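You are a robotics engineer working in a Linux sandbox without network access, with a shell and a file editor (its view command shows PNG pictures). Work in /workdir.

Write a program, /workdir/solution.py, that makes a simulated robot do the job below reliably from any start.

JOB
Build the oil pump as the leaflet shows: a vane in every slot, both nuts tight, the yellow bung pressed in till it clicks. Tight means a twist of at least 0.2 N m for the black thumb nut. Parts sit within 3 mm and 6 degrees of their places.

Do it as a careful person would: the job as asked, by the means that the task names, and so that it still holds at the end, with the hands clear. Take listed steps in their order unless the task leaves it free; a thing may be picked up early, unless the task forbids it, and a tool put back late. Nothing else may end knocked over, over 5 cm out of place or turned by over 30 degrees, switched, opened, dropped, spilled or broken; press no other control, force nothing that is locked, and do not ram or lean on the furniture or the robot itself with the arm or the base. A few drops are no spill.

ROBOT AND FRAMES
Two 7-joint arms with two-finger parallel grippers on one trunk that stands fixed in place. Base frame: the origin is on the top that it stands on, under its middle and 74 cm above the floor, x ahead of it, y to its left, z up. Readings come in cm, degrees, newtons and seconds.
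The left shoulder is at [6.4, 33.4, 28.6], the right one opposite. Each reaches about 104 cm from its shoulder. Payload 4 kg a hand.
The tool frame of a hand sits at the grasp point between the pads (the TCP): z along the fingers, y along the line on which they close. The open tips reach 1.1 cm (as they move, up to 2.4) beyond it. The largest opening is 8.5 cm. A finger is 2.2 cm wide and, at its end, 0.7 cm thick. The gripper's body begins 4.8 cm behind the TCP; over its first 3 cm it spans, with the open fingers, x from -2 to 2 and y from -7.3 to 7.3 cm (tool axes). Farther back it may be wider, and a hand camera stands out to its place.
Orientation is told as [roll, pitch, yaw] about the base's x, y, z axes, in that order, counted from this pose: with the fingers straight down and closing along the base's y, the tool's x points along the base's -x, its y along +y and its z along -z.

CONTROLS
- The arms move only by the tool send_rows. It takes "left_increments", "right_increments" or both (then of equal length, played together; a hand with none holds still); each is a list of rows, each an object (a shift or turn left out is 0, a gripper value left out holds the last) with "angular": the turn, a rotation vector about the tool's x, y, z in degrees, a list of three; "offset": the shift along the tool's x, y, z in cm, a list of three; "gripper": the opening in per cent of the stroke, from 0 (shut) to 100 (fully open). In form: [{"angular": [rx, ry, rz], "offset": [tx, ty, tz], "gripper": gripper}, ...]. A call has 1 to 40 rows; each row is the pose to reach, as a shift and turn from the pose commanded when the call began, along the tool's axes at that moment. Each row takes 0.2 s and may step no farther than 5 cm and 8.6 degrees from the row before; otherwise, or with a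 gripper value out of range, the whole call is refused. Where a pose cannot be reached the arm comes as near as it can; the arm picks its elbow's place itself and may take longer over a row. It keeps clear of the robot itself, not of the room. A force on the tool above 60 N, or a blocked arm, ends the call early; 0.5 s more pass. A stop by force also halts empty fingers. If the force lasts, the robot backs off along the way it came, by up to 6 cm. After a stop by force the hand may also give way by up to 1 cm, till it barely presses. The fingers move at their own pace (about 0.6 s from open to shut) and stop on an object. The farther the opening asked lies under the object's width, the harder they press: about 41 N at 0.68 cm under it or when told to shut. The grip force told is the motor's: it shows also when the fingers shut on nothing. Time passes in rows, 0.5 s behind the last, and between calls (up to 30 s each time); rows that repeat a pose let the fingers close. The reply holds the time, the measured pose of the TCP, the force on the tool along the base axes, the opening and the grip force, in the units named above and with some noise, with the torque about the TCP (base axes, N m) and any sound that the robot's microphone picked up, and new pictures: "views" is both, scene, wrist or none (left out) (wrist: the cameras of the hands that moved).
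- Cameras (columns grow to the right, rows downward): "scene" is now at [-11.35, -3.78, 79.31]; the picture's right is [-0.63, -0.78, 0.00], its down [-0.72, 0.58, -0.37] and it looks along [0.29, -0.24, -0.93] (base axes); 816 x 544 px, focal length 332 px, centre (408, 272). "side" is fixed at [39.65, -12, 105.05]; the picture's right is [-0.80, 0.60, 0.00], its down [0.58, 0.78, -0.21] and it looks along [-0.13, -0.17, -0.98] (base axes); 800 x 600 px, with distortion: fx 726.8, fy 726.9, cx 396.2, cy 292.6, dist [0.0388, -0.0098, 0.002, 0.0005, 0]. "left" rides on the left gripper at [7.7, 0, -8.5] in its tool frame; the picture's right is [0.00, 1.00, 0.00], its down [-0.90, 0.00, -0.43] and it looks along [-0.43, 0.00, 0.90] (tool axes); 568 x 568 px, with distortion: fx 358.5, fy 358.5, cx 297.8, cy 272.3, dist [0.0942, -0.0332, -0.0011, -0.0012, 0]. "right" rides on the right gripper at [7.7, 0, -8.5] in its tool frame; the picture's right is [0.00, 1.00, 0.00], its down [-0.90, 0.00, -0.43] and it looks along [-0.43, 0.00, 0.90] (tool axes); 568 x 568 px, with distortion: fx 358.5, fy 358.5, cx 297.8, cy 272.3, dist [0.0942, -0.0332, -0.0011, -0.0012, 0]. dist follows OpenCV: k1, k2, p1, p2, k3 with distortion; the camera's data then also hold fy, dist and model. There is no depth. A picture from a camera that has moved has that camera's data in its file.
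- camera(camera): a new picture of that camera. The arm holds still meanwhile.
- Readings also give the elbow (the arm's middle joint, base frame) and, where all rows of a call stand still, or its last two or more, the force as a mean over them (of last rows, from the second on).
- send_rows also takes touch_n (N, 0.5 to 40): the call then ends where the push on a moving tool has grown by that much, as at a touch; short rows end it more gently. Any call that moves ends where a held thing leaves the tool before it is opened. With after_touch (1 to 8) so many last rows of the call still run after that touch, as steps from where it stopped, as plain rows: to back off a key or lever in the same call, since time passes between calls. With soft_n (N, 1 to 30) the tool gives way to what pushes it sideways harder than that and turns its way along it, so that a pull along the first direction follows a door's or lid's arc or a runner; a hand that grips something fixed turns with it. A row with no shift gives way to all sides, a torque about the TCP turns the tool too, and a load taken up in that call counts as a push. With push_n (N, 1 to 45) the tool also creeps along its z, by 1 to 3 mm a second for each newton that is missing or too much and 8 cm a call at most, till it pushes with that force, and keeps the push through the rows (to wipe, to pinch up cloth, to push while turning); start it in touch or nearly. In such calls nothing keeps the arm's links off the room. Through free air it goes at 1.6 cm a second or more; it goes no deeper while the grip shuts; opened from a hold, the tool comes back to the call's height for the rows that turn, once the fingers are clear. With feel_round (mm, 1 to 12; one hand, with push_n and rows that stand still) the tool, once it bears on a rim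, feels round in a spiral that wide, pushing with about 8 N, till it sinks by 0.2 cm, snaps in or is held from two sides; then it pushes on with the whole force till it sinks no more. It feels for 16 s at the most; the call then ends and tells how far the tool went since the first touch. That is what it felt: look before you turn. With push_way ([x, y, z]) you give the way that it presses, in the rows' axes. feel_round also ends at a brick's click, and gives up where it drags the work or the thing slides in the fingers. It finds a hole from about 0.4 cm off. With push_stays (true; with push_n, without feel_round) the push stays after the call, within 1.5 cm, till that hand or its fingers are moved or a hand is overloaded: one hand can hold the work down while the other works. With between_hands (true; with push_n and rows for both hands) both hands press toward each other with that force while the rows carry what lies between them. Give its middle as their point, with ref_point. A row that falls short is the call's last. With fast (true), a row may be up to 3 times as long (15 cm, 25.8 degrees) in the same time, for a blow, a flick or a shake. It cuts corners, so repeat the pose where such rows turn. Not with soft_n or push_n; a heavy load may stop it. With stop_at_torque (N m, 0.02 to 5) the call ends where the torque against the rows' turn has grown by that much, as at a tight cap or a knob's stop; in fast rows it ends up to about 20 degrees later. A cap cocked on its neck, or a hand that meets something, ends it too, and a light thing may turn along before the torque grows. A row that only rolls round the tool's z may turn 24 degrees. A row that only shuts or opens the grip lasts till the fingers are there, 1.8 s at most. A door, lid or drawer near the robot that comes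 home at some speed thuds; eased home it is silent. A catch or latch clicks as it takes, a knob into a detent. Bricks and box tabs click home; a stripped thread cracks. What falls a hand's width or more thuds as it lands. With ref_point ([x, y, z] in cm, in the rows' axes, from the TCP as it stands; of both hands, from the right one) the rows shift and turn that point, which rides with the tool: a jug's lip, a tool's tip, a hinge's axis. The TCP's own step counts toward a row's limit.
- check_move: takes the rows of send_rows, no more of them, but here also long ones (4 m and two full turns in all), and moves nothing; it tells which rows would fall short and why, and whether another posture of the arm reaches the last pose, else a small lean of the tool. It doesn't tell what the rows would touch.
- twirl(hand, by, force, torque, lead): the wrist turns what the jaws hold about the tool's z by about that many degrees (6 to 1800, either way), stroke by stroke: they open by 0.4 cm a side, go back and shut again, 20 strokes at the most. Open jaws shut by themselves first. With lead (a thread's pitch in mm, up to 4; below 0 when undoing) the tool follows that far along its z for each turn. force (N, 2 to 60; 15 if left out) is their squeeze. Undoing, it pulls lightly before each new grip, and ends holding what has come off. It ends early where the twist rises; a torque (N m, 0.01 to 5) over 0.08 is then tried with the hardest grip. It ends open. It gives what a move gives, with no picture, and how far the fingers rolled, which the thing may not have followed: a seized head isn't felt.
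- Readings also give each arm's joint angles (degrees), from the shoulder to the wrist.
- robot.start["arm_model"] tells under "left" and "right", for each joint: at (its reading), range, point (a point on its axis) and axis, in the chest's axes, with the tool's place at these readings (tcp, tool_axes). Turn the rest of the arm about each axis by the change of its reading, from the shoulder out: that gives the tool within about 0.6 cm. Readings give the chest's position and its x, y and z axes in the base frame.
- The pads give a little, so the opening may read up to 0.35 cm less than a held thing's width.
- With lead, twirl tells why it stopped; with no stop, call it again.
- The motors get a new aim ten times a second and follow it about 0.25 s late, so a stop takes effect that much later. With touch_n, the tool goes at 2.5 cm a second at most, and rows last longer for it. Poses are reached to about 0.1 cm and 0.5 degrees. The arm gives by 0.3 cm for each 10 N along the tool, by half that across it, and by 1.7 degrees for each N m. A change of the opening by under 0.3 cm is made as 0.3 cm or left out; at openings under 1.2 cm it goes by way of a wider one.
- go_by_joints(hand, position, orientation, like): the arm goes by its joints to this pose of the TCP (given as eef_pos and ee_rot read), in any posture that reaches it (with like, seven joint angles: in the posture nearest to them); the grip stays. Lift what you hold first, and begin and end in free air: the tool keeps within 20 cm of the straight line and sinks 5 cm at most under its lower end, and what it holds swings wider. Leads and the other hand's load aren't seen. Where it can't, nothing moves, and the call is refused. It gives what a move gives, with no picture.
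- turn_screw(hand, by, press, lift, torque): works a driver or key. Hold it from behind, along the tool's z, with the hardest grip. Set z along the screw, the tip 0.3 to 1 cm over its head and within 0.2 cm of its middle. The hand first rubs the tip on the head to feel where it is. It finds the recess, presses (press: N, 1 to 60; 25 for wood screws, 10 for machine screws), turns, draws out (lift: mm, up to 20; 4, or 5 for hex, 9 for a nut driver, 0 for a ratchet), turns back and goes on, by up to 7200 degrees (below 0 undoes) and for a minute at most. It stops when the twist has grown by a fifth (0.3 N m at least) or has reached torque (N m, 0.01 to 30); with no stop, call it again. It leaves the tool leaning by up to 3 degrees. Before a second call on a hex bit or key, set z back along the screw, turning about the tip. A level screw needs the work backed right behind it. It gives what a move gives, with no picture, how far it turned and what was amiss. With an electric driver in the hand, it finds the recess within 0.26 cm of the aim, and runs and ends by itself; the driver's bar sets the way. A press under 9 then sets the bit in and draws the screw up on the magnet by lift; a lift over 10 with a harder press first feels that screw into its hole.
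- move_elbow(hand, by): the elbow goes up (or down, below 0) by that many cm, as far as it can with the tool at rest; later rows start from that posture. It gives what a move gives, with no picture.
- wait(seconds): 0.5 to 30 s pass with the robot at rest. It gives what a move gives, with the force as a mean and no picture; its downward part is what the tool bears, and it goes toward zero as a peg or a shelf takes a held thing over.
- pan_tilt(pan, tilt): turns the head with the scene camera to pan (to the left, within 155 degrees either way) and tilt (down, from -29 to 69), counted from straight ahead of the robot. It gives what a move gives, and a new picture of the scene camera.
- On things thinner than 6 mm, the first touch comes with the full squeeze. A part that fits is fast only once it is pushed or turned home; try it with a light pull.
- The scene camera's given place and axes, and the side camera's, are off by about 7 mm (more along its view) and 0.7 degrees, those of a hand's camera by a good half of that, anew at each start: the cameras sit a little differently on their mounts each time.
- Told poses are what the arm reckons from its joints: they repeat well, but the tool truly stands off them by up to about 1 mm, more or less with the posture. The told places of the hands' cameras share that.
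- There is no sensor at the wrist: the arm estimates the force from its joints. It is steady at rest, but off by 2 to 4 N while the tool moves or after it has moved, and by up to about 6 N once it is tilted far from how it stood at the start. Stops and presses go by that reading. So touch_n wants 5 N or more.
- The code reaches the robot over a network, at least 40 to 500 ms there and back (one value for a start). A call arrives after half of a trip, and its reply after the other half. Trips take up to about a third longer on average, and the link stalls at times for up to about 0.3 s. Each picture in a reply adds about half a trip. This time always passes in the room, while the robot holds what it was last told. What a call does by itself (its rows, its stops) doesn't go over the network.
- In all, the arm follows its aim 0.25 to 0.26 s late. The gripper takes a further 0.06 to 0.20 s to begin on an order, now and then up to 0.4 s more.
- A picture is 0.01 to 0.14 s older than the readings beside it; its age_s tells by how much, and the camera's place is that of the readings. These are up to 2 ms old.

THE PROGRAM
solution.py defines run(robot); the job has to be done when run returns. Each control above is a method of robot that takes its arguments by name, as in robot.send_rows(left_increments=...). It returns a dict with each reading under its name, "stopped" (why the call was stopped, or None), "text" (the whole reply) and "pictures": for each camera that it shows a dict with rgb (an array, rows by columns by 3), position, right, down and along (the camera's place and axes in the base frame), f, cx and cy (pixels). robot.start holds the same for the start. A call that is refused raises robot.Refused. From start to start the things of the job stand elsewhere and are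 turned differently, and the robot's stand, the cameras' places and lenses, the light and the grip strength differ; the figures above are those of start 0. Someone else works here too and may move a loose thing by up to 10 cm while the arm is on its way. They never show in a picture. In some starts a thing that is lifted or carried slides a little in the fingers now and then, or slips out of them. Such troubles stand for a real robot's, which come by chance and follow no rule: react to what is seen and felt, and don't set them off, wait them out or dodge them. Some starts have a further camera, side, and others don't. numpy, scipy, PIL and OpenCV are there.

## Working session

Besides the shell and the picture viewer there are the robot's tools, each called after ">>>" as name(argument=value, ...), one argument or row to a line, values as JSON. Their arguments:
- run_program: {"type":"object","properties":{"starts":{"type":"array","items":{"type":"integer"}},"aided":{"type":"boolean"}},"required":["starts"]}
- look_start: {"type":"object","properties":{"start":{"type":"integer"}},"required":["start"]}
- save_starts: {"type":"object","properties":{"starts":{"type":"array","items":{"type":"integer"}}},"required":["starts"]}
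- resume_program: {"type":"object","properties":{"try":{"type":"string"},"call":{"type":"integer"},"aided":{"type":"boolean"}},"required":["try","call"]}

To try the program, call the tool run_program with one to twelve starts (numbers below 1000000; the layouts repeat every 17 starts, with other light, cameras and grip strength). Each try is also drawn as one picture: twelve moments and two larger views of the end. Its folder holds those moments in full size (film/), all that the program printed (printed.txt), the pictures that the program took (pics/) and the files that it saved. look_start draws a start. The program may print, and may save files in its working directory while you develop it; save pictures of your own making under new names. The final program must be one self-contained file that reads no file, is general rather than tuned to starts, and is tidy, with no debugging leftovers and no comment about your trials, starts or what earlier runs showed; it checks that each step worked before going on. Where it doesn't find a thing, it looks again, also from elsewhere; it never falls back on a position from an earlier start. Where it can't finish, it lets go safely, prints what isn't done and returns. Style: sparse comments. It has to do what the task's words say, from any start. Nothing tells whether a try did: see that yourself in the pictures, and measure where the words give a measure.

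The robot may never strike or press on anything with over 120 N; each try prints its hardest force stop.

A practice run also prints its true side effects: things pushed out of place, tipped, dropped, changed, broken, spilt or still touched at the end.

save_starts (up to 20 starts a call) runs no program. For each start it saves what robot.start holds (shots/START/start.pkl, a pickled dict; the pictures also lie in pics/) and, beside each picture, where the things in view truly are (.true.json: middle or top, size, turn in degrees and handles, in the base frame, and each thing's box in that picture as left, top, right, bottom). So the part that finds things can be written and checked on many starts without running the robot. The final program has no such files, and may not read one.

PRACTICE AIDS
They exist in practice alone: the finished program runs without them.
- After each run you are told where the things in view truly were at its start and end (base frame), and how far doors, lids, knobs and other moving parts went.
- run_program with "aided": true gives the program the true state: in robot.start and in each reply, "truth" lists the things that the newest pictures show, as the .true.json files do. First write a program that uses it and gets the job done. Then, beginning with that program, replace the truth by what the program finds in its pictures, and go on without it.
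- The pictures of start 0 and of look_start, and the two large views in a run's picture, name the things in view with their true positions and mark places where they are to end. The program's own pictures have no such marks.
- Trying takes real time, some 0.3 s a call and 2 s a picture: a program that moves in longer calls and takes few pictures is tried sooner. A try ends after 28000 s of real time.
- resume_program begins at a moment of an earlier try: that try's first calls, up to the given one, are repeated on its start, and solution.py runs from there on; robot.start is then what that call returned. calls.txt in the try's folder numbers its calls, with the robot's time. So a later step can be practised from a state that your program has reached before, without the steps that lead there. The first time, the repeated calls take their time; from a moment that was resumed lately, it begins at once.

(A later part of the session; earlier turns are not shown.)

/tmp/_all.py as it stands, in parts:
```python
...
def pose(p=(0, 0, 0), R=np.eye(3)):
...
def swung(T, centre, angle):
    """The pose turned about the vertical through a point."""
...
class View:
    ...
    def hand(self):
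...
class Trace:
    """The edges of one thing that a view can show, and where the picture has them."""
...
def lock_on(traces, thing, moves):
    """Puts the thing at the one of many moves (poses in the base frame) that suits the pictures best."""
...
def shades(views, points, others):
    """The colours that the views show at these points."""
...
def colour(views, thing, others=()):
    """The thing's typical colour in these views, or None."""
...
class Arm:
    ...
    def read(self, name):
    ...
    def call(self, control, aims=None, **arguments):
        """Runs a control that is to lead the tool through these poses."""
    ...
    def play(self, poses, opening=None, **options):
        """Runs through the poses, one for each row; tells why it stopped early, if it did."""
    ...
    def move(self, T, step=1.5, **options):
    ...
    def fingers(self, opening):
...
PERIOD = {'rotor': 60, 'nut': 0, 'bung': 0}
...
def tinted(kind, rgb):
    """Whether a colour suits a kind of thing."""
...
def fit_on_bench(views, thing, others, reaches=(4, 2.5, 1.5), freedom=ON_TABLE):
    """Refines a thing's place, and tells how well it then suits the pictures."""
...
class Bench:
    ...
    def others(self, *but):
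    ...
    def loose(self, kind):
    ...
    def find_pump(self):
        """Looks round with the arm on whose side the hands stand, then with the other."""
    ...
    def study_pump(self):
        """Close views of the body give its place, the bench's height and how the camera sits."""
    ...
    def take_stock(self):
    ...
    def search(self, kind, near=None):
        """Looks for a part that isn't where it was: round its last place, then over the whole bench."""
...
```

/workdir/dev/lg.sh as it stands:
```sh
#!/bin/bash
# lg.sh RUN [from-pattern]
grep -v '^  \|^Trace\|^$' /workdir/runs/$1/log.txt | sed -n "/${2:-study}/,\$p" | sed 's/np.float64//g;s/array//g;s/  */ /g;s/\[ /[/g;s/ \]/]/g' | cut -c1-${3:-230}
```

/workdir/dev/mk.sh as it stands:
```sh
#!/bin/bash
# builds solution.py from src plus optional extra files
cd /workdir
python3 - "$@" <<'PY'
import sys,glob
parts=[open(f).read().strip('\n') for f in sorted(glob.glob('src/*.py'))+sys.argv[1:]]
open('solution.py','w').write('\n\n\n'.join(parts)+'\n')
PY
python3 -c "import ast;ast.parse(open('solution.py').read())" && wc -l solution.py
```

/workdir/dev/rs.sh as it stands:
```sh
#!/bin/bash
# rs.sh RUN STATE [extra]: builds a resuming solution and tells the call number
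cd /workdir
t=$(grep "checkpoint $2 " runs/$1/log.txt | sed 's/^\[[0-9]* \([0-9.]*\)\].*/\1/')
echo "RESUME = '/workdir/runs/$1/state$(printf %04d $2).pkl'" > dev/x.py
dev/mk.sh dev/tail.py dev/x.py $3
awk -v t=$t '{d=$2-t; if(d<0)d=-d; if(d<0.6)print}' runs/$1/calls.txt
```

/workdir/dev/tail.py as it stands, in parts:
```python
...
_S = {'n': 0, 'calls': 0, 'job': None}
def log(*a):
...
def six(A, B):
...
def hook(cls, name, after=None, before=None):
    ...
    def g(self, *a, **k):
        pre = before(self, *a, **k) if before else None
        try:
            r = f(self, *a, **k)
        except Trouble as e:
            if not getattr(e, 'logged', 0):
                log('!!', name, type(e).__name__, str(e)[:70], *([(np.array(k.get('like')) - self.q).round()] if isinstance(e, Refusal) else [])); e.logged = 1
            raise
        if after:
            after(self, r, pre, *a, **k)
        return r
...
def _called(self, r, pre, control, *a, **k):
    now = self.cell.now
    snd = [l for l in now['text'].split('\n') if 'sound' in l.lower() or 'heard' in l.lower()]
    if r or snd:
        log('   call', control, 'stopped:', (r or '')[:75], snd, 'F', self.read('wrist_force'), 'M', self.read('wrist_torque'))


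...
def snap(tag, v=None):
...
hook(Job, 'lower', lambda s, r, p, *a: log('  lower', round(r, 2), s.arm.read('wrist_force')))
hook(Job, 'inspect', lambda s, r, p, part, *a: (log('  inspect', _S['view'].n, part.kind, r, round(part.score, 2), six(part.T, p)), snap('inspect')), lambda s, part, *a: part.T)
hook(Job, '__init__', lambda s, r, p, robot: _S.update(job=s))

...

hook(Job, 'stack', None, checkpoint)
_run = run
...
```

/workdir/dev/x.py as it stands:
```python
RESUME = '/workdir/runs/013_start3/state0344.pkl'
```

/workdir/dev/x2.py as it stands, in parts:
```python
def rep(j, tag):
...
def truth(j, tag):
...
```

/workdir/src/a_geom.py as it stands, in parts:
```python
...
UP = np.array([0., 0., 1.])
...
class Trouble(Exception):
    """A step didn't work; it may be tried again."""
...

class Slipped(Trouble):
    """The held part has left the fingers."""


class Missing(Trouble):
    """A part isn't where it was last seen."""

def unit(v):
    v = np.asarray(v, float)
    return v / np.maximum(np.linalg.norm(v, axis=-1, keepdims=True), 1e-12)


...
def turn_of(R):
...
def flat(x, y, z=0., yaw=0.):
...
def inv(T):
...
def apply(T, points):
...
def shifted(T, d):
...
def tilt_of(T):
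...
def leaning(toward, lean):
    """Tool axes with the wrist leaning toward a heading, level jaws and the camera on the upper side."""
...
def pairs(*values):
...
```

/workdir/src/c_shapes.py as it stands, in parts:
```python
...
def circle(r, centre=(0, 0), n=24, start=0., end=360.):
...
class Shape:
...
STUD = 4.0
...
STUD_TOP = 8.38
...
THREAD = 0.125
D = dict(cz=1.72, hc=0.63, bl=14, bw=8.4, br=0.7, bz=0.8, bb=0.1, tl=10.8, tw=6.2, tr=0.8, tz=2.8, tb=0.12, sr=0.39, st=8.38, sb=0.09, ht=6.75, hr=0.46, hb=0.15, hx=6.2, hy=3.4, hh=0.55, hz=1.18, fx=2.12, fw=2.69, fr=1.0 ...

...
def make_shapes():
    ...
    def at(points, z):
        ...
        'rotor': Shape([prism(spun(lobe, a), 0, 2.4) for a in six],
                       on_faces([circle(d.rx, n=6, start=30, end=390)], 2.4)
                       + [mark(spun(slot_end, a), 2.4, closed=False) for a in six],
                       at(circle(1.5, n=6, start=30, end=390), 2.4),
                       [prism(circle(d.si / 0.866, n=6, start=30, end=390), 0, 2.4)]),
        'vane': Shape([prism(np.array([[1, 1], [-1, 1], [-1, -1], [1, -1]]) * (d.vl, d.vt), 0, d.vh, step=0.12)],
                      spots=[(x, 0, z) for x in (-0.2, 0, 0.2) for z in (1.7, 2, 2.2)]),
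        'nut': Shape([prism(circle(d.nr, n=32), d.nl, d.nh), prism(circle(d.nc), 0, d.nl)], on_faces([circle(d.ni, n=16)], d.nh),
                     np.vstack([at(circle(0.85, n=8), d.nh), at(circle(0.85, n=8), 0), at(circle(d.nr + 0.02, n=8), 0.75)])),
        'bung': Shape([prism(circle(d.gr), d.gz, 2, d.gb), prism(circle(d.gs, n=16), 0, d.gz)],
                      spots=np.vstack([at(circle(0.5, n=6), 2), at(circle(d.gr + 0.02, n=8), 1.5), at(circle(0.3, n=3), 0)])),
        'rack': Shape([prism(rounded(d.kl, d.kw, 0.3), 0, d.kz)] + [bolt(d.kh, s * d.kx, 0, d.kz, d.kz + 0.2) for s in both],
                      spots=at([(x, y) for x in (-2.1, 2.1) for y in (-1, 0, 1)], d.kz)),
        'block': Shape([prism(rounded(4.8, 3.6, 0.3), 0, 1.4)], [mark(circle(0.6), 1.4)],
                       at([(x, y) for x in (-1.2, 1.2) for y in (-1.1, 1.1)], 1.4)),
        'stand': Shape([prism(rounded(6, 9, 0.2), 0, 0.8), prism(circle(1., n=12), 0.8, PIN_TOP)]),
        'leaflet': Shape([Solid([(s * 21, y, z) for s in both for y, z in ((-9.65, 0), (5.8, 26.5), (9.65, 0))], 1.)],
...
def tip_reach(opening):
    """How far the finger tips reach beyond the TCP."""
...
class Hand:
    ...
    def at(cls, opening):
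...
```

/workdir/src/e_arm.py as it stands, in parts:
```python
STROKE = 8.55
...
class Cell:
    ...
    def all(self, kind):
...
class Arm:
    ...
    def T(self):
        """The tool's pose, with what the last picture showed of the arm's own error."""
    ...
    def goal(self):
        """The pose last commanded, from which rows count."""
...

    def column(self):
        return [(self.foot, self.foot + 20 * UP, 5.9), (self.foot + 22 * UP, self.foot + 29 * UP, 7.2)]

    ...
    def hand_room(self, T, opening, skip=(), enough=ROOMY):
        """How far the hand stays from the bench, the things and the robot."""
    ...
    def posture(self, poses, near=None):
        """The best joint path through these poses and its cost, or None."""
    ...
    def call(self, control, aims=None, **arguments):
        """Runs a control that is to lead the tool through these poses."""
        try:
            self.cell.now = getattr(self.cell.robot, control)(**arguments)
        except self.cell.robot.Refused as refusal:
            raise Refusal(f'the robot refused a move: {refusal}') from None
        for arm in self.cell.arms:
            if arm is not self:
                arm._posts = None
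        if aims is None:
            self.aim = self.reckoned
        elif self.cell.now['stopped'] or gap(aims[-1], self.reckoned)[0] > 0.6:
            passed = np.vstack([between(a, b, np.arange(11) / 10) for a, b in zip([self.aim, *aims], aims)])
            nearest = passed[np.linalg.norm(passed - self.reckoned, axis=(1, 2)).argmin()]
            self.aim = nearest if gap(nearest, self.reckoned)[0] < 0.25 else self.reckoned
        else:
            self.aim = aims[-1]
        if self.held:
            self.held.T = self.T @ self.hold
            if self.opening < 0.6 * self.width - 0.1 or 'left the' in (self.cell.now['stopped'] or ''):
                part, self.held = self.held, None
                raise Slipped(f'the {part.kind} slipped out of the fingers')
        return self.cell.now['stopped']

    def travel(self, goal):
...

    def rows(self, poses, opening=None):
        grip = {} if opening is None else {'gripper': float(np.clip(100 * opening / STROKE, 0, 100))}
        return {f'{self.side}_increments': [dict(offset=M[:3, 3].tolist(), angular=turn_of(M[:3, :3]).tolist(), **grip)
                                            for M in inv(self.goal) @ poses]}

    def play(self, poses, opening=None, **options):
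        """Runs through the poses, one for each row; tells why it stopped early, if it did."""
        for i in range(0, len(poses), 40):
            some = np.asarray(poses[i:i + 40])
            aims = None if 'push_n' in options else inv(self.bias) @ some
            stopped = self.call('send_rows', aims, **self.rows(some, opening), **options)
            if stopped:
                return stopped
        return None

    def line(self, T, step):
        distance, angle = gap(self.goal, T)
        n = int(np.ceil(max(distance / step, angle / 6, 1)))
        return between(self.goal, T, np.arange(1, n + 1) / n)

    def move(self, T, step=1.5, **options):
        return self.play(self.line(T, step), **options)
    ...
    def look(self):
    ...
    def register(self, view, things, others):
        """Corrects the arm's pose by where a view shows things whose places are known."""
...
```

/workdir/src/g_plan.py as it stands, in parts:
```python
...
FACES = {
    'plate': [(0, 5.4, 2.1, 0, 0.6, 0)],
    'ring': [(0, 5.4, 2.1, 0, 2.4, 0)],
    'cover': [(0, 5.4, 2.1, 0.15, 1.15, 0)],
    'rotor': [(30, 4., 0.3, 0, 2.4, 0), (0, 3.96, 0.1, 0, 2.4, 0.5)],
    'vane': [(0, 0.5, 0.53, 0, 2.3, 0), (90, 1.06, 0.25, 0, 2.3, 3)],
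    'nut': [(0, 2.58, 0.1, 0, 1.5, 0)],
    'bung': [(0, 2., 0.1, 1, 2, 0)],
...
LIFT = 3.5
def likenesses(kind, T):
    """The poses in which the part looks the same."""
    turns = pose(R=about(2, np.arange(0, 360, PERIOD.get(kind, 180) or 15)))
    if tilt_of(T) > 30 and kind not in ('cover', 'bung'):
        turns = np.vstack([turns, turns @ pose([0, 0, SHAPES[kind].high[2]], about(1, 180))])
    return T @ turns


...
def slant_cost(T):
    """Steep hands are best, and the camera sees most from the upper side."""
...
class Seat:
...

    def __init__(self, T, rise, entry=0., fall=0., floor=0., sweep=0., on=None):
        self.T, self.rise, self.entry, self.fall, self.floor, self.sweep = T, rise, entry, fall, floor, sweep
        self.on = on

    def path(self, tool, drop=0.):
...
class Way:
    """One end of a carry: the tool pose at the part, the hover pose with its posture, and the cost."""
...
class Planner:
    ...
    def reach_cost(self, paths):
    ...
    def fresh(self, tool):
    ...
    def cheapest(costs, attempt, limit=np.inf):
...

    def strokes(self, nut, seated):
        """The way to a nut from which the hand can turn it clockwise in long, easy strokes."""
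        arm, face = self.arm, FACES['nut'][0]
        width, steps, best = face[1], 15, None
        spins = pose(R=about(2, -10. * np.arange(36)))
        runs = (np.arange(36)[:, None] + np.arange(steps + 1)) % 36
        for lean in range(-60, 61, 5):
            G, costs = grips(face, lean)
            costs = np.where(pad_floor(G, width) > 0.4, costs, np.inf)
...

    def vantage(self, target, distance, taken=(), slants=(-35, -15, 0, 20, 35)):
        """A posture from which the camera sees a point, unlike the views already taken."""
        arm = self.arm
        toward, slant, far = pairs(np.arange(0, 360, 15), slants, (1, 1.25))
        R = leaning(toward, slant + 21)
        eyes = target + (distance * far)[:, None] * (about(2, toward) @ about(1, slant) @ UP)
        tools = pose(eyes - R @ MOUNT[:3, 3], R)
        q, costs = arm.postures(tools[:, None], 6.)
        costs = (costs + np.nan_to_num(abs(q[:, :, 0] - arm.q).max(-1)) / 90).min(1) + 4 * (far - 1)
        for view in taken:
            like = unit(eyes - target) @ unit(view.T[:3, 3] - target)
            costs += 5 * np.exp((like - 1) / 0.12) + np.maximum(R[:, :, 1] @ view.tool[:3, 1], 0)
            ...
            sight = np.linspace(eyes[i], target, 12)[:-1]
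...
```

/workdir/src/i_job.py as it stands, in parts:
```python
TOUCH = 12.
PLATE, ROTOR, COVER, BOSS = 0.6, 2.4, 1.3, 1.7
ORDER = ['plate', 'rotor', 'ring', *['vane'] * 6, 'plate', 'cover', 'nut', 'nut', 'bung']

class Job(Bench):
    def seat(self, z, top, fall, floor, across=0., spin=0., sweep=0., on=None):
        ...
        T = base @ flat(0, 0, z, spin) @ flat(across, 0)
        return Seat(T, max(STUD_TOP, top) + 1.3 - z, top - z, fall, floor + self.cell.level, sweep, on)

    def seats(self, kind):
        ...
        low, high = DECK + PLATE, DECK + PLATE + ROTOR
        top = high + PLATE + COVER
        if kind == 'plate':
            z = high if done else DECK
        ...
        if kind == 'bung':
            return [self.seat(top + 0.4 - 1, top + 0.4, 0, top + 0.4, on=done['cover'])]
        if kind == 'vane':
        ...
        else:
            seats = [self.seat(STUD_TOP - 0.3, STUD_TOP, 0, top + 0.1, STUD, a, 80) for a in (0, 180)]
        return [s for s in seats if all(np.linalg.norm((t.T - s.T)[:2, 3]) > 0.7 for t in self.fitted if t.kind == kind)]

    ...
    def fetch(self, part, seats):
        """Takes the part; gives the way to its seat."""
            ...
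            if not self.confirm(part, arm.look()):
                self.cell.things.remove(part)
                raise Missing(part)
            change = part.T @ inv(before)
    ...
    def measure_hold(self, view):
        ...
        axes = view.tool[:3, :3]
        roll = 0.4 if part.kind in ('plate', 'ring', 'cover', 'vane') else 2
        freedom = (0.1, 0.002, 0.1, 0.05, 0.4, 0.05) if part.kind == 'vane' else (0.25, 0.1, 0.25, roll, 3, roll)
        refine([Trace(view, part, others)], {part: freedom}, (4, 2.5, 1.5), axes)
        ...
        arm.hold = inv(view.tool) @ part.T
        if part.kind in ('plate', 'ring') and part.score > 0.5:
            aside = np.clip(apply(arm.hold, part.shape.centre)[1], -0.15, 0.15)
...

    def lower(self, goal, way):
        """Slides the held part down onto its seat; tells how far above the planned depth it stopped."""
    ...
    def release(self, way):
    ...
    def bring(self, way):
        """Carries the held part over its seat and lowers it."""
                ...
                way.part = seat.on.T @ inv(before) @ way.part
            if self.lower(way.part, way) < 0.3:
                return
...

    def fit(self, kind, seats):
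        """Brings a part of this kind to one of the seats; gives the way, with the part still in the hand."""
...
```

```bash
cd /workdir; dev/lg.sh 014_start3 . 400 | sed "s/'centre': \[18.5, 55.0, //; s/, 'foot_top.*//; s/\] \[[-0-9., ]*\] None/]/"
```

```text
[345 882] shut err [-0.09 0. -0.03 -0.05 -0.21 0.16] F [-2.2 1.1 -0.2] M [-0.09 0.21 0.02] op 2.58 12.9 [-0.92, 1.14, -0.57] None
[346 884] turn 2 err [-0.07 -0.03 -0.04 -0.2 0.07 0.06] F [-2.3 -0.4 -0.4] M [-0.03 0.28 0.16] op 2.58 13.1 [-2.2, -0.41, -0.7] None
[346 884] [{8.3], 'yaw': 27.0
[347 886] turn 4 err [-0.07 -0.05 -0.04 -0.2 0.08 0.06] F [-2.9 0.3 -0.6] M [-0.01 0.28 0.05] op 2.58 13.2 [-2.7, 0.21, -0.71] None
[347 886] [{8.3], 'yaw': 27.0
[348 888] turn 7 err [-0.09 -0.11 -0.03 -0.29 0.09 0.36] F [-2.8 0.3 -0.2] M [-0.06 0.21 0.17] op 2.58 13.3 [-2.65, 0.29, -0.41] None
[348 888] [{8.3], 'yaw': 27.0
[349 890] turn 10 err [-0.09 -0.11 -0.04 -0.09 0.2 0.26] F [-2.1 -0.8 -0.1] M [0.05 0.14 0.04] op 2.58 13.0 [-1.93, -0.71, -0.06] None
[349 890] [{8.3], 'yaw': 27.0
[350 892] turn 15 err [-0.1 -0.08 -0.05 0.01 0. 0.26] F [-2.2 0.9 0.5] M [-0.13 0. 0.08] op 2.55 12.6 [-1.94, 0.54, 0.72] None
[350 892] [{8.3], 'yaw': 26.0
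[351 894] turn 20 err [-0.11 -0.11 -0.03 -0.23 0.35 0.16] F [-3.8 -0.2 0.2] M [-0.13 0.09 0.23] op 2.58 12.0 [-3.72, -0.24, 0.2] None
[351 894] [{8.3], 'yaw': 26.0
[352 896] turn 30 err [-0.12 -0.01 -0.04 -0.14 0.17 0.06] F [-2.2 0.1 0.3] M [-0.06 0.02 0.17] op 2.58 13.0 [-2.44, 0.19, 0.56] None
[352 896] [{8.3], 'yaw': 26.0
[353 898] turn 40 err [-0.13 -0.02 -0.03 -0.06 0.28 0.16] F [-4.8 0.9 0.1] M [-0.15 0. 0.] op 2.58 12.2 [-4.5, 0.87, 0.06] None
[353 898] [{8.3], 'yaw': 26.0
[356 905] shut err [-0.1 -0.03 -0.01 0.01 0. 0.16] F [-3.2 -0.4 -0.3] M [-0.11 0.05 0.03] op 2.55 32.7 [-2.48, -0.02, -0.11] None
[357 906] turn 2 err [-0.11 -0.03 -0.01 -0.09 -0.01 0.26] F [-4.5 0.2 -0.2] M [-0.17 -0.02 0.07] op 2.55 33.2 [-4.39, 0.18, -0.11] None
[357 906] [{8.3], 'yaw': 24.0
[358 908] turn 4 err [-0.11 -0.03 -0.01 -0.09 -0.01 0.26] F [-5.1 0.7 -0.4] M [-0.29 -0.18 0.19] op 2.55 32.5 [-4.99, 0.67, -0.19] None
[358 908] [{8.3], 'yaw': 22.0
[359 910] turn 7 err [-0.11 -0.03 -0.02 -0.09 -0. 0.46] F [-4.5 0.3 0.6] M [-0.11 -0.3 0.19] op 2.55 33.2 [-4.67, 0.38, 0.67] None
[359 910] [{8.3], 'yaw': 19.0
[360 912] turn 10 err [-0.12 -0.03 -0.02 -0.19 0. 0.36] F [-4.9 -0.3 1.1] M [-0.17 -0.25 0.29] op 2.55 32.9 [-4.8, -0.3, 0.8] None
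[360 912] [{8.3], 'yaw': 16.0
[361 915] turn 15 err [-0.12 -0.02 -0.02 -0.28 0.13 0.46] F [-4. -1.4 -0.4] M [-0.08 -0.1 0.02] op 2.55 33.0 [-4.15, -1.37, -0.23] None
[361 915] [{8.3], 'yaw': 12.0
[362 917] turn 20 err [-0.13 0. -0.02 -0.2 -0.06 0.36] F [-3.9 -0.6 0.9] M [-0.06 -0.02 0.38] op 2.58 32.7 [-4.0, -0.53, 0.88] None
[362 917] [{8.3], 'yaw': 9.0
[363 919] turn 30 err [-0.11 0.02 -0.03 -0.05 0.13 0.16] F [-5.2 1.5 0.7] M [-0.17 -0.11 0.08] op 2.55 32.8 [-4.65, 1.33, 0.6] None
[363 919] [{8.3], 'yaw': 9.0
[364 921] turn 40 err [-0.11 0.02 -0.04 0.23 -0.01 0.26] F [-4.6 2.6 -1.2] M [0.09 0.2 -0.03] op 2.58 32.9 [-4.3, 2.23, -1.06] None
[364 921] [{8.3], 'yaw': 9.0
[368 929] call send_rows stopped: stopped in row 3 (left hand): the torque grew by the amount asked; the comm [] F [-0.9 2.4 0.9] M [-0.21 0.08 -0.1]
[368 929] lim 0.25 4.0 stopped in row 3 (left hand): the torque grew by the amount asked; the commanded pose is now the measured one err [-0.11 -0.01 0.05 0.19 0.22 -0.04] F [-0.9 2.4 0.9] M [-0.21 0.08 -0.1] op 2.58 32.7 None None
[372 937] lim 0.4 59.6 None err [-0.13 -0.01 0.03 0.11 0.35 0.36] F [-2.4 2.2 0.1] M [-0.05 0.06 0.33] op 2.58 33.2 None None
[374 941] [{8.3], 'yaw': 7.0
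[374 941] end cpu 1
```

```bash
cd /workdir; cat > dev/x3.py <<'E'
exec(open('/workdir/dev/x2.py').read().split('def experiment')[0])
def experiment(j):
    a = j.arm
    tool, c = j.tool, j.c
    log('lean', tool[:3, 2], tool[:3, 3] - c)
    for tq in (0.1, 0.15, 0.2, 0.25, 0.3, 0.4, 0.6):
        a.move(tool)
        s = a.call('twirl', hand=a.side, by=90, force=15, torque=tq, lead=1.25)
        t = j.cell.now['text'].split('\n')
        log(tq, s, [l for l in t if not l.startswith(('left_', 'right_', 'chest', 'time', 'left joints'))])
        truth(j, '')
E
dev/rs.sh 013_start3 344 dev/x3.py
```

```text
1921 solution.py
353 880.1 s send_rows
354 880.4 s camera
```

>>> resume_program(
  try="013_start3",
  call=354,
  aided=true,
)

```text
start 3: the program ran to its end; ended at 981 s after 21 calls; force stops 0; side effects: none; picture: runs/015_start3/film.png
truly, at the start (base frame, cm): port plate middle [15.0, 77.5, 2.2], turned -90.0 degrees; port plate middle [24.0, 77.5, 2.2], turned -90.0 degrees; pump rotor middle [6.9, 44.1, 1.2], turned 118.0 degrees; cam ring middle [3.8, 69.3, 1.2], turned 104.0 degrees; pump vane middle [16.5, 30.2, 1.8], turned 0.0 degrees; pump vane middle [16.5, 26.0, 1.8], turned 0.0 degrees; pump vane middle [16.5, 21.8, 1.8], turned 0.0 degrees; pump vane middle [24.0, 30.2, 1.8], turned 0.0 degrees; pump vane middle [24.0, 26.0, 1.8], turned 0.0 degrees; pump vane middle [24.0, 21.8, 1.8], turned 0.0 degrees; pump cover middle [19.7, 13.3, 0.9], turned 77.0 degrees; black thumb nut middle [16.7, 63.5, 0.8], turned -114.0 degrees; black thumb nut middle [33.3, 29.9, 0.8], turned 135.0 degrees; priming bung middle [13.4, 27.1, 1.0], turned -116.0 degrees; pen pot middle [52.0, 13.0, 4.9], turned -90.0 degrees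; pump leaflet middle [40.7, 60.6, 13.3], turned -96.0 degrees
truly, at the end (base frame, cm): port plate middle [18.6, 51.0, 3.1], turned 90.0 degrees; port plate middle [18.5, 51.0, 6.1], turned 90.0 degrees; cam ring middle [18.5, 51.0, 4.6], turned -90.0 degrees; pump cover middle [18.5, 51.0, 7.3], turned -91.0 degrees; black thumb nut middle [16.7, 63.5, 0.8], turned -114.0 degrees; black thumb nut middle [18.5, 55.0, 8.3], turned 4.0 degrees; priming bung middle [13.4, 27.1, 1.0], turned -116.0 degrees; pump leaflet middle [40.7, 60.6, 13.3], turned -96.0 degrees; box leaflet middle [44.9, -25.0, 13.3], turned -90.0 degrees; spares box left back ear middle [23.9, -28.2, 0.2], turned to 0.0 degrees (shut 90.0, open 0.0); spares box left lid wing middle [22.9, -37.9, 0.2], turned to 0.0 degrees (shut 90.0, open 0.0); spares box left side middle [23.9, -18.3, 0.2], turned to 0.0 degrees (shut 90.0, open 0.0)
truly, parts that move: spares box left back ear turns from 90 (shut) to 0 (open) degrees: 0 at the start, 0 to 0 on the way, 0 at the end; spares box left lid wing turns from 90 (shut) to 0 (open) degrees: 0 at the start, 0 to 0 on the way, 0 at the end; spares box left side turns from 90 (shut) to 0 (open) degrees: 0 at the start, 0 to 0 on the way, 0 at the end
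```

```bash
cd /workdir; dev/lg.sh 015_start3 . 500 | grep -v ' call ' | sed "s/'centre': \[18.5, 55.0, //; s/, 'foot_top.*//; s/\] \[[-0-9., ]*\] None/]/"
```

```text
[344 880] lean [0. 0. -1.] [0. 0. 2.59]
[346 894] 0.1 the twist at the wrist rose to the torque asked for ['fingers rolled: 1.0', 'strokes: 2', 'stopped: the twist at the wrist rose to the torque asked for']
[346 894] [{8.3], 'yaw': 23.0
[348 907] 0.15 the twist at the wrist rose to the torque asked for ['fingers rolled: 1.0', 'strokes: 2', 'stopped: the twist at the wrist rose to the torque asked for']
[348 907] [{8.3], 'yaw': 19.0
[350 920] 0.2 the twist at the wrist rose to the torque asked for ['fingers rolled: 2.0', 'strokes: 2', 'stopped: the twist at the wrist rose to the torque asked for']
[350 920] [{8.3], 'yaw': 15.0
[352 934] 0.25 the twist at the wrist rose to the torque asked for ['fingers rolled: 17.0', 'strokes: 2', 'stopped: the twist at the wrist rose to the torque asked for']
[352 934] [{8.3], 'yaw': 9.0
[354 954] 0.3 None ['fingers rolled: 90.0', 'strokes: 3']
[354 954] [{8.3], 'yaw': 7.0
[356 968] 0.4 None ['fingers rolled: 90.0', 'strokes: 2']
[356 968] [{8.3], 'yaw': 5.0
[358 980] 0.6 None ['fingers rolled: 90.0', 'strokes: 2']
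[358 980] [{8.3], 'yaw': 4.0
[358 980] end cpu 1
```

```bash
cd /workdir; grep -rhoi 'finger_force[^/]\{0,12\}' runs/00[2-6]*/printed.txt | sort | uniq -c | sort -rn | head -5; grep -il 'grip\|force' runs/00[2-6]*/printed.txt | head -3;  for f in runs/006*/printed.txt; do head -c 200 $f | head -2; done | cut -c1-160; cat > dev/x3.py <<'E'
exec(open('/workdir/dev/x2.py').read().split('def experiment')[0])
def experiment(j):
    a = j.arm
    tool, c = j.tool, j.c
    def stroke(tag, op, side, step, n, **k):
        a.move(tool)
        a.fingers(op)
        t = tool @ pose([0, side, 0])
        if side:
            a.move(t, 0.15)
        s = a.play([swung(t, c, -x) for x in step * np.arange(1, n + 1)], **k)
        rep(j, tag)
        a.move(swung(tool, c, -step * n), 0.15)
        a.fingers(3.4)
        truth(j, '')
    op = 2.58 - 0.6
    stroke('weak slow', op, 0, 3, 20)
    stroke('weak', op, 0, 8, 10)
    stroke('weak', op, 0, 8, 10)
    stroke('weak fast', op, 0, 24, 4, fast=True)
    stroke('weak side .25', op, 0.25, 8, 10)
    stroke('weak side .5', op, 0.5, 8, 10)
    stroke('full', 0, 0, 8, 10)
    stroke('full', 0, 0, 8, 10)
    stroke('full fast', 0, 0, 24, 4, fast=True)
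    stroke('full side .25', 0, 0.25, 8, 10)
    stroke('full side .5', 0, 0.5, 8, 10)
E
dev/rs.sh 013_start3 344 dev/x3.py
```

```text
      1 finger_force: 0.1
      1 finger_force: 0.0
      1 finger_force', 'right_jo
      1 finger_force', 'left_joi
runs/003_start2/printed.txt
runs/004_start0/printed.txt
runs/005_start14/printed.txt
-110 29 0 [-92.8 -15.2  12.6 118.8   5.4  59.4  -6.4] (np.float64(0.05192938526142272), np.float64(0.2799497209984914)) 17.1
-66 29 0 [-6.690e+01 -1.420e+01 -8.000e-01  1.185e+02  0.000e+00  5.900e+01-110 29 0 [-93.2 -15.3  12.3 119.    5.1  59.   -6.7] (np.float64(0.08449737125953082
-66 29 0 [-82.  -14.5 -11.5 118.3  -4.6  59.2   6.2] (np.float64(0.04969321110 29 0 [-93.7 -15.3  11.9 119.    5.3  59.1  -6.6] (np.float64(0.07743811111868229)
66 29 0 [-81.9 -14.4 -11.7 118.3  -4.4  59.1   5.6] (np.float64(0.1206520527-110 29 0 [-93.9 -15.3  11.6 119.1   5.2  59.   -6.4] (np.float64(0.0450935748873334
-66 29 0 [-81.3 -14.5 -11.1 118.3  -4.3  59.1   5.6] (np.float64(0.0544923-110 29 0 [-80.3 -16.7  21.3 119.3   9.7  59.6 -11.9] (np.float64(0.02179144657714873)
-66 29 0 [-65.9 -14.4   0.4 118.6   0.   59.    0.4] (np.float64(0.01794978110 29 0 [-93.8 -15.1  11.9 118.9   5.1  59.2  -6.4] (np.float64(0.05646422302884795)
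66 29 0 [-81.3 -14.6 -11.  118.6  -4.6  58.7   6.1] (np.float64(0.090817251-110 29 0 [-93.3 -15.3  12.2 119.    5.1  59.   -6.6] (np.float64(0.07707013526503749
-66 29 0 [-81.2 -14.5 -10.7 118.3  -4.7  59.    6.2] (np.float64(0.0729166110 29 0 [-92.1 -15.4  12.8 119.    5.8  59.2  -7.3] (np.float64(0.07698593170725679),
66 29 0 [-67.2 -14.3  -0.6 118.6  -0.4  58.9   0.9] (np.float64(0.056201212
1937 solution.py
353 880.1 s send_rows
354 880.4 s camera
```

>>> resume_program(
  try="013_start3",
  call=354,
  aided=true,
)

```text
start 3: the program ran to its end; ended at 1005 s after 70 calls; force stops 0; side effects: none; picture: runs/016_start3/film.png
truly, at the start (base frame, cm): port plate middle [15.0, 77.5, 2.2], turned -90.0 degrees; port plate middle [24.0, 77.5, 2.2], turned -90.0 degrees; pump rotor middle [6.9, 44.1, 1.2], turned 118.0 degrees; cam ring middle [3.8, 69.3, 1.2], turned 104.0 degrees; pump vane middle [16.5, 30.2, 1.8], turned 0.0 degrees; pump vane middle [16.5, 26.0, 1.8], turned 0.0 degrees; pump vane middle [16.5, 21.8, 1.8], turned 0.0 degrees; pump vane middle [24.0, 30.2, 1.8], turned 0.0 degrees; pump vane middle [24.0, 26.0, 1.8], turned 0.0 degrees; pump vane middle [24.0, 21.8, 1.8], turned 0.0 degrees; pump cover middle [19.7, 13.3, 0.9], turned 77.0 degrees; black thumb nut middle [16.7, 63.5, 0.8], turned -114.0 degrees; black thumb nut middle [33.3, 29.9, 0.8], turned 135.0 degrees; priming bung middle [13.4, 27.1, 1.0], turned -116.0 degrees; pen pot middle [52.0, 13.0, 4.9], turned -90.0 degrees; pump leaflet middle [40.7, 60.6, 13.3], turned -96.0 degrees
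truly, at the end (base frame, cm): port plate middle [18.5, 51.0, 3.1], turned 90.0 degrees; port plate middle [18.5, 51.0, 6.1], turned 90.0 degrees; cam ring middle [18.5, 51.0, 4.6], turned -90.0 degrees; pump cover middle [18.5, 51.0, 7.3], turned -91.0 degrees; black thumb nut middle [16.7, 63.5, 0.8], turned -114.0 degrees; black thumb nut middle [18.5, 55.0, 8.3], turned 3.0 degrees; priming bung middle [13.4, 27.1, 1.0], turned -116.0 degrees; pump leaflet middle [40.7, 60.6, 13.3], turned -96.0 degrees; box leaflet middle [44.9, -25.0, 13.3], turned -90.0 degrees; spares box left back ear middle [23.9, -28.2, 0.2], turned to 0.0 degrees (shut 90.0, open 0.0); spares box left lid wing middle [22.9, -37.9, 0.2], turned to 0.0 degrees (shut 90.0, open 0.0); spares box left side middle [23.9, -18.3, 0.2], turned to 0.0 degrees (shut 90.0, open 0.0)
truly, parts that move: spares box left back ear turns from 90 (shut) to 0 (open) degrees: 0 at the start, 0 to 0 on the way, 0 at the end; spares box left lid wing turns from 90 (shut) to 0 (open) degrees: 0 at the start, 0 to 0 on the way, 0 at the end; spares box left side turns from 90 (shut) to 0 (open) degrees: 0 at the start, 0 to 0 on the way, 0 at the end
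```

```bash
cd /workdir; dev/lg.sh 016_start3 . 500 | sed "s/'centre': \[18.5, 55.0, //; s/, 'foot_top.*//; s/\] \[[-0-9., ]*\] None/]/"
```

```text
[347 888] weak slow err [-0.06 0.06 -0.05 0.09 0.07 0.36] F [-2.7 3.2 -0.1] M [-0.11 0. 0.14] op 2.58 19.2 None None
[349 891] [{8.3], 'yaw': 20.0
[352 899] weak err [0.02 0.08 -0.03 0.23 -0.02 0.26] F [-1.3 2.2 0.8] M [0.1 0.06 0.17] op 2.58 19.6 None None
[354 902] [{8.3], 'yaw': 17.0
[357 910] weak err [0.02 0.06 -0.02 0.27 -0.12 -0.04] F [-2.1 2.6 1.3] M [0.06 0.03 0.23] op 2.58 19.8 None None
[359 912] [{8.3], 'yaw': 16.0
[362 920] weak fast err [0.01 0. 0.1 0.21 0.02 0.16] F [-1.2 -1.6 2.4] M [0.02 -0.05 0.05] op 2.58 19.6 None None
[364 922] [{8.3], 'yaw': 15.0
[368 932] weak side .25 err [-0.15 0.25 0.05 0.26 0.2 0.56] F [-4.1 5.5 -0.4] M [0.2 0.07 0.15] op 2.58 19.4 None None
[370 935] [{8.3], 'yaw': 14.0
[374 945] weak side .5 err [-0.27 0.44 0.04 0.66 0.56 0.36] F [-8.4 9.6 0.8] M [0.27 0.18 0.1] op 2.58 20.1 None None
[376 948] [{8.3], 'yaw': 14.0
[379 956] full err [0.02 0.05 -0. 0.16 0.17 0.46] F [-3. 2.1 0.] M [0.14 -0.24 0.26] op 2.55 32.4 None None
[381 959] [{8.3], 'yaw': 7.0
[384 967] full err [0.04 0.07 0.03 0.23 -0.02 0.36] F [-1.3 3.4 -0.8] M [-0.27 -0.17 0.14] op 2.55 33.2 None None
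[386 970] [{8.3], 'yaw': 6.0
[389 977] full fast err [0.04 0.02 0.12 0.01 0. 0.46] F [-1.4 -1. 3.5] M [-0.14 -0.07 0.14] op 2.58 32.8 None None
[391 980] [{8.3], 'yaw': 4.0
[395 989] full side .25 err [-0.16 0.23 -0.01 0.35 0.24 0.36] F [-5.4 6.2 0.5] M [-0.09 0.05 0.14] op 2.58 33.2 None None
[397 992] [{8.3], 'yaw': 3.0
[401 1002] full side .5 err [-0.32 0.44 0.05 0.47 0.49 0.66] F [-6.6 10.4 -1.] M [0.02 0.2 0.11] op 2.58 32.4 None None
[403 1005] [{8.3], 'yaw': 3.0
[403 1005] end cpu 1
```

```bash
cd /workdir; sed -i 's/nh=1.52, nl=0.4, nc=0.8, ni=0.44/nh=1.5, nl=0.48, nc=0.8, ni=0.47/' src/c_shapes.py; grep -o "nr=.*ni=[0-9.]*" src/c_shapes.py; python3 - <<'E'
s=open('src/c_shapes.py').read()
s=s.replace("np.vstack([at(circle(0.85, n=8), d.nh), at(circle(0.85, n=8), 0), at(circle(d.nr + 0.02, n=8), 0.75)])","np.vstack([at(circle(0.85, n=8), d.nh), at(circle(1.05, n=8), d.nl), at(circle(d.nr + 0.02, n=8), 1)])")
open('src/c_shapes.py','w').write(s)

s=open('src/a_geom.py').read()
s=s.replace(s[s.index("class Slipped(Trouble):"):s.index("def unit(v)")],'''class Lost(Trouble):
    """A part has left the fingers, or isn't where it was last seen."""

    def __init__(self, part, how):
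        super().__init__(f'the {part.kind} {how}')
        self.part = part


''')
open('src/a_geom.py','w').write(s)

s=open('src/e_arm.py').read()
s=s.replace("raise Slipped(f'the {part.kind} slipped out of the fingers')","raise Lost(part, 'slipped out of the fingers')")
s=s.replace(s[s.index("    def rows(self"):s.index("    def line(self")],'''    def play(self, poses, opening=None, **options):
        """Runs through the poses, one for each row; tells why it stopped early, if it did."""
        poses = np.asarray(poses)
        grips = [{} if w is None else {'gripper': float(np.clip(100 * w / STROKE, 0, 100))}
                 for w in np.broadcast_to(opening, len(poses))]
        for i in range(0, len(poses), 40):
            some = poses[i:i + 40]
            options[f'{self.side}_increments'] = [
                dict(offset=M[:3, 3].tolist(), angular=turn_of(M[:3, :3]).tolist(), **grip)
                for M, grip in zip(inv(self.goal) @ some, grips[i:])]
            stopped = self.call('send_rows', None if 'push_n' in options else inv(self.bias) @ some, **options)
            if stopped:
                return stopped
        return None

''')
open('src/e_arm.py','w').write(s)

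s=open('src/g_plan.py').read()
s=s.replace("'nut': [(0, 2.58, 0.1, 0, 1.5, 0)]","'nut': [(0, 2.58, 0.1, 0.5, 1.5, 0)]")
s=s.replace("if tilt_of(T) > 30 and kind not in ('cover', 'bung'):","if tilt_of(T) > 30 and kind not in ('cover', 'nut', 'bung'):")
s=s.replace("    def vantage(self",'''    def poke(self, point, part):
        """The way to a point on a part, to press it down with the shut fingers' lowest edge."""
        toward, lean = pairs(np.arange(0, 360, 15), [a for a in range(-60, 61, 5) if a])
        R = leaning(toward, lean)
        edge = np.c_[-1.1 * np.sign(lean), 0 * lean, 0 * lean + tip_reach(0)]
        tools = pose(point - (R @ edge[..., None])[..., 0], R)
        paths = np.stack([shifted(tools, h * UP) for h in (LIFT, -1, 0)], 1)

        def attempt(i):
            found = self.fresh(tools[i]) and self.arm.posture(paths[i], self.arm.q)
            if found and all(self.arm.hand_room(T, 0, [part], 0.6) > 0.2 for T in paths[i, ::2]):
                return Way(found[1] + slant_cost(tools[i]), part.T, tools[i], paths[i, 0], found[0][0])
            return None

        way = self.cheapest(self.reach_cost(paths), attempt)
        if not way:
            raise Trouble(f'no room to press the {part.kind}')
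        return way

    def vantage(self''')
s=s.replace("    def strokes(self, nut, seated):","    def strokes(self, nut, seated):")
open('src/g_plan.py','w').write(s)

s=open('src/i_job.py').read()
s=s.replace("PLATE, ROTOR, COVER, BOSS = 0.6, 2.4, 1.3, 1.7\n","PLATE, ROTOR = 0.6, 2.4\nNUT_START, NUT_SEAT, BOSS_TOP, BUNG_SEAT = 8.18, 7.62, 8.1, 7.1\n")
s=s.replace("        top = high + PLATE + COVER\n","")
s=s.replace("self.seat(top + 0.4 - 1, top + 0.4, 0, top + 0.4, on=done['cover'])","self.seat(BUNG_SEAT + 0.3, BOSS_TOP, 0, BOSS_TOP + 0.2, on=done['cover'])")
s=s.replace("self.seat(STUD_TOP - 0.3, STUD_TOP, 0, top + 0.1, STUD, a, 80)","self.seat(NUT_START - 0.15, STUD_TOP, 0, BOSS_TOP, STUD, a, 80)")
s=s.replace("""                self.cell.things.remove(part)
                raise Missing(part)""","""                raise Lost(part, "isn't where it was")""")
s=s.replace("(0.25, 0.1, 0.25, roll, 3, roll)","(0.25, 0.1 if wide else 0.01, 0.25, roll, 3, roll)")
s=s.replace("""        roll = 0.4 if part.kind in ('plate', 'ring', 'cover', 'vane') else 2
""","""        wide = part.kind in ('plate', 'ring')
        roll = 0.4 if wide or part.kind == 'cover' else 1
""").replace("if part.kind in ('plate', 'ring') and part.score > 0.5:","if wide and part.score > 0.5:")
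s=s[:s.index("    def fit(self")]+'''    def fit(self, kind):
        """Brings a part of this kind to a free seat; gives the way, with the part still in the hand."""
        seats = self.seats(kind)
        part = (self.loose(kind) or [None])[0] or self.search(kind)
        for _ in range(4):
            way = self.fetch(part, seats).put
            self.bring(way)
            if way.seat in seats:
                return way
            self.release(way).T = way.part
        raise Trouble(f'the {kind} could not be brought into a good grip')

    def sight(self, part):
        """Looks at a part on the pump from where the hand is; tells how far above its place it sits."""
        arm, place = self.arm, part.T
        view = arm.look()
        arm.register(view, [self.body] + [t for t in self.fitted if t is not part], self.others())
        if part.kind == 'vane':
            there = self.slot_filled(part, view)
        else:
            heights = np.arange(-0.3, 1.01, 0.05)
            lock_on([Trace(view, part, self.others())], part, pose(np.outer(heights, UP)))
            spin = 2 if PERIOD.get(part.kind, 1) else 0.01
            part.score = fit_on_bench([view], part, self.others(), (2.5, 1.5), (0.06, 0.06, 0.3, 0.5, 0.5, spin))
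            there = part.score > 0.3 and tinted(part.kind, colour([view], part, self.others()))
        if not there:
            raise Lost(part, "isn't on its seat")
        return part.T[2, 3] - place[2, 3]

    def slot_filled(self, vane, view):
        """An empty slot shows the bronze plate below."""
        top = apply(vane.T, [(x, 0, 2.45) for x in (-0.3, -0.15, 0, 0.15, 0.3)])
        seen = shades([view], top, [self.body])
        return np.mean([tinted('vane', rgb) for rgb in seen] or [1]) > 0.7

    def press(self, part, point, force):
        """Presses on a point with the shut fingers; tells whether something clicked, and how far they sank."""
        arm = self.arm
        way = self.planner.poke(point, part)
        arm.travel(way.q)
        view = arm.look()
        arm.register(view, [self.body] + [t for t in self.fitted if t is not part], self.others())
        arm.fingers(0)
        arm.move(shifted(way.tool, 0.7 * UP), 1.)
        down = way.tool[:3, :3].T @ -UP
        arm.move(shifted(way.tool, -1. * UP), 0.1, touch_n=8.)
        heard = arm.heard()
        arm.play([arm.goal] * 14, push_n=force, push_way=down.tolist())
        heard += arm.heard()
        depth = way.tool[2, 3] - arm.T[2, 3]
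        arm.move(shifted(arm.goal, LIFT * UP), 0.7)
        arm.fingers(5)
        return 'click' in heard, depth

    def stack(self, kind):
        way = self.fit(kind)
        part = self.release(way)
        part.T = way.part
        self.arm.fingers(max(self.arm.opening, 5))
        self.sight(part)
        self.fitted.append(part)

    def start_nut(self):
        """Sets a nut on a stud and turns it till a light pull shows that the thread has it."""
        arm = self.arm
        way = self.fit('nut')
        pressed, axis = arm.goal, way.part[:3, 3]
        arm.play([swung(pressed, axis, -a) for a in np.linspace(0, way.seat.sweep, 14)[1:]])
        before = arm.T
        arm.move(shifted(arm.goal, (before[2, 3] - arm.goal[2, 3] + 0.3) * UP), 0.15)
        if arm.T[2, 3] - before[2, 3] > 0.17:
            arm.move(shifted(before, 1.5 * UP), 0.5)
            raise Trouble("the nut didn't take the thread")
        arm.move(before, 0.15)
        nut = self.release(way)
        nut.T = flat(*axis[:2], self.cell.level + NUT_START)
        return nut

    def tighten(self, nut):
        """Turns the nut in strokes till it sinks no more and the pads slip on it in their hardest grip."""
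        arm, width = self.arm, FACES['nut'][0][1]
        seat = flat(*nut.T[:2, 3], self.cell.level + NUT_SEAT)
        way = self.planner.strokes(nut, shifted(seat, 0.1 * UP))
        arm.fingers(width + 1.4)
        arm.travel(way.q)
        self.sight(nut)
        tool = shifted(way.tool, (nut.T - seat)[:3, 3] * (1, 1, 0))
        if arm.move(tool, 0.5, touch_n=TOUCH):
            self.planner.shunned.append(way.tool)
            raise Trouble('the fingers met something beside the nut')
        turns = [swung(tool, nut.T[:3, 3], -a) for a in np.linspace(0, way.sweep, int(way.sweep / 8) + 2)]
        heights = []
        for _ in range(10):
            arm.fingers(width + 1.4)
            self.sight(nut)
            heights.append(nut.T[2, 3] - seat[2, 3])
            if len(heights) > 2 and heights[-3] - heights[-1] < 0.16 > heights[-1] - 0.1:
                arm.move(shifted(tool, LIFT * UP), 0.7)
                return
            for _ in range(round(450 / way.sweep)):
                stopped = arm.play(turns, 0) or arm.play(turns[::-1], width + 0.8)
                if stopped:
                    raise Trouble(f'the hand was stopped at the nut: {stopped}')
        raise Trouble("the nut doesn't run down")

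    def plug(self):
        way = self.fit('bung')
        bung = self.release(way)
        bung.T = way.part
        self.arm.fingers(5)
        self.sight(bung)
        clicked, _ = self.press(bung, apply(bung.T, [0, 0, 2]), 30.)
        self.sight(bung)
        self.fitted.append(bung)

    def survey(self):
        self.find_pump()
        self.take_stock()
        self.study_pump()

    def add(self, kind):
        if kind == 'nut':
            nut = self.start_nut()
            self.tighten(nut)
            self.fitted.append(nut)
        elif kind == 'bung':
            self.plug()
        else:
            self.stack(kind)

    def recover(self, trouble):
        if not isinstance(trouble, Lost):
            raise trouble
        self.cell.things.remove(trouble.part)
        self.search(trouble.part.kind, trouble.part.centre)

    def assemble(self):
        failures = 0
        while len(self.fitted) < len(ORDER):
            try:
                self.add(ORDER[len(self.fitted)])
                failures = 0
            except Trouble as trouble:
                failures += 1
                if failures > 5:
                    raise
                self.recover(trouble)


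def run(robot):
    job = Job(robot)
    job.survey()
    job.assemble()
'''
s=s.replace("            if self.lower(way.part, way) < 0.3:","            if self.lower(way.part, way) < seat.give:")
s=s.replace("""on=None):
        \"\"\"A seat at""","""on=None, give=0.3):
        \"\"\"A seat at""").replace("floor + self.cell.level, sweep, on)","floor + self.cell.level, sweep, on, give)")
s=s.replace("STUD, a, 80)","STUD, a, 80, give=0.45)").replace("on=done['cover'])","on=done['cover'], give=0.5)")
open('src/i_job.py','w').write(s)

s=open('src/g_plan.py').read()
s=s.replace("sweep=0., on=None):","sweep=0., on=None, give=0.3):").replace("        self.on = on\n","        self.on, self.give = on, give\n")
open('src/g_plan.py','w').write(s)

s=open('src/e_arm.py').read()
s=s.replace("    def column(self):","""    def heard(self):
        return self.cell.now['text'].lower()

    def column(self):""")
open('src/e_arm.py','w').write(s)

s=open('dev/tail.py').read()
s=s.replace("hook(Job, 'stack', None, checkpoint)","hook(Job, 'add', None, checkpoint)")
s=s.replace(s[s.index("hook(Job, 'inspect'"):s.index("hook(Job, '__init__'")],"""hook(Job, 'sight', lambda s, r, p, part, *a: (log('  sight', _S['view'].n, part.kind, round(part.score, 2), six(part.T, p), 'z', round(part.T[2, 3] - s.cell.level, 2)), snap('sight')), lambda s, part, *a: part.T)
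hook(Job, 'press', lambda s, r, p, *a: log('  press', r))
hook(Job, 'start_nut')
hook(Job, 'tighten', lambda s, r, p, *a: log('  tight', s.arm.read('finger_force')))
hook(Planner, 'strokes', lambda s, w, p, *a: log('  strokes', w.sweep, round(np.degrees(np.arcsin(w.tool[2, 0]))), w.q))
""")
s=s.replace("""    snd = [l for l in now['text'].split('\\n') if 'sound' in l.lower() or 'heard' in l.lower()]""","""    snd = [l[:110] for l in now['text'].split('\\n') if not l.startswith(('left_', 'right_', 'chest', 'time', 'left joints', 'right joints', 'stopped', 'head pan'))]""")
s=s.replace("""        except Trouble as e:
            if not getattr(e, 'logged', 0):""","""        except Trouble as e:
            if isinstance(e, Lost) and name in ('sight',):
                snap('lost')
            if not getattr(e, 'logged', 0) and not isinstance(e, Refusal):""")
open('dev/tail.py','w').write(s)
E
sed -i 's/j.stack(/j.add(/' dev/x2.py; dev/rs.sh 012_start3 255
```

```text
nr=1.29, nh=1.5, nl=0.48, nc=0.8, ni=0.47
2045 solution.py
249 626.5 s send_rows
```

>>> resume_program(
  try="012_start3",
  call=249,
)

```text
start 3: the program ran to its end; ended at 1191 s after 176 calls; force stops 0; side effects: none; picture: runs/017_start3/film.png
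truly, at the start (base frame, cm): port plate middle [15.0, 77.5, 2.2], turned -90.0 degrees; port plate middle [24.0, 77.5, 2.2], turned -90.0 degrees; pump rotor middle [6.9, 44.1, 1.2], turned 118.0 degrees; cam ring middle [3.8, 69.3, 1.2], turned 104.0 degrees; pump vane middle [16.5, 30.2, 1.8], turned 0.0 degrees; pump vane middle [16.5, 26.0, 1.8], turned 0.0 degrees; pump vane middle [16.5, 21.8, 1.8], turned 0.0 degrees; pump vane middle [24.0, 30.2, 1.8], turned 0.0 degrees; pump vane middle [24.0, 26.0, 1.8], turned 0.0 degrees; pump vane middle [24.0, 21.8, 1.8], turned 0.0 degrees; pump cover middle [19.7, 13.3, 0.9], turned 77.0 degrees; black thumb nut middle [16.7, 63.5, 0.8], turned -114.0 degrees; black thumb nut middle [33.3, 29.9, 0.8], turned 135.0 degrees; priming bung middle [13.4, 27.1, 1.0], turned -116.0 degrees; pen pot middle [52.0, 13.0, 4.9], turned -90.0 degrees; pump leaflet middle [40.7, 60.6, 13.3], turned -96.0 degrees
truly, at the end (base frame, cm): port plate middle [18.5, 51.0, 3.1], turned 90.0 degrees; port plate middle [18.5, 51.0, 6.1], turned 90.0 degrees; cam ring middle [18.5, 51.0, 4.6], turned -90.0 degrees; pump cover middle [18.5, 51.0, 7.2], turned -91.0 degrees; black thumb nut middle [18.5, 47.0, 8.3], turned -132.0 degrees; black thumb nut middle [18.5, 55.0, 8.3], turned 3.0 degrees; priming bung middle [18.5, 51.1, 8.7], turned 18.0 degrees; pump leaflet middle [40.7, 60.6, 13.3], turned -96.0 degrees; box leaflet middle [44.9, -25.0, 13.3], turned -90.0 degrees; spares box left back ear middle [23.9, -28.2, 0.2], turned to 0.0 degrees (shut 90.0, open 0.0); spares box left lid wing middle [22.9, -37.9, 0.2], turned to 0.0 degrees (shut 90.0, open 0.0); spares box left side middle [23.9, -18.3, 0.2], turned to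 0.0 degrees (shut 90.0, open 0.0)
truly, parts that move: spares box left back ear turns from 90 (shut) to 0 (open) degrees: 0 at the start, 0 to 0 on the way, 0 at the end; spares box left lid wing turns from 90 (shut) to 0 (open) degrees: 0 at the start, 0 to 0 on the way, 0 at the end; spares box left side turns from 90 (shut) to 0 (open) degrees: 0 at the start, 0 to 0 on the way, 0 at the end; spares box inner wall turns from 90 (shut) to 0 (open) degrees: 0 at the start, 0 to 0 on the way, 0 at the end; spares box left front ear turns from 90 (shut) to 0 (open) degrees: -0 at the start, -0 to -0 on the way, -0 at the end; spares box wall top turns from 90 (shut) to 0 (open) degrees: -0 at the start, -0 to -0 on the way, -0 at the end; spares box front wall turns from 90 (shut) to 0 (open) degrees: -0 at the start, -0 to -0 on the way, -0 at the end; spares box right front ear turns from 90 (shut) to 0 (open) degrees: -0 at the start, -0 to -0 on the way, -0 at the end
```

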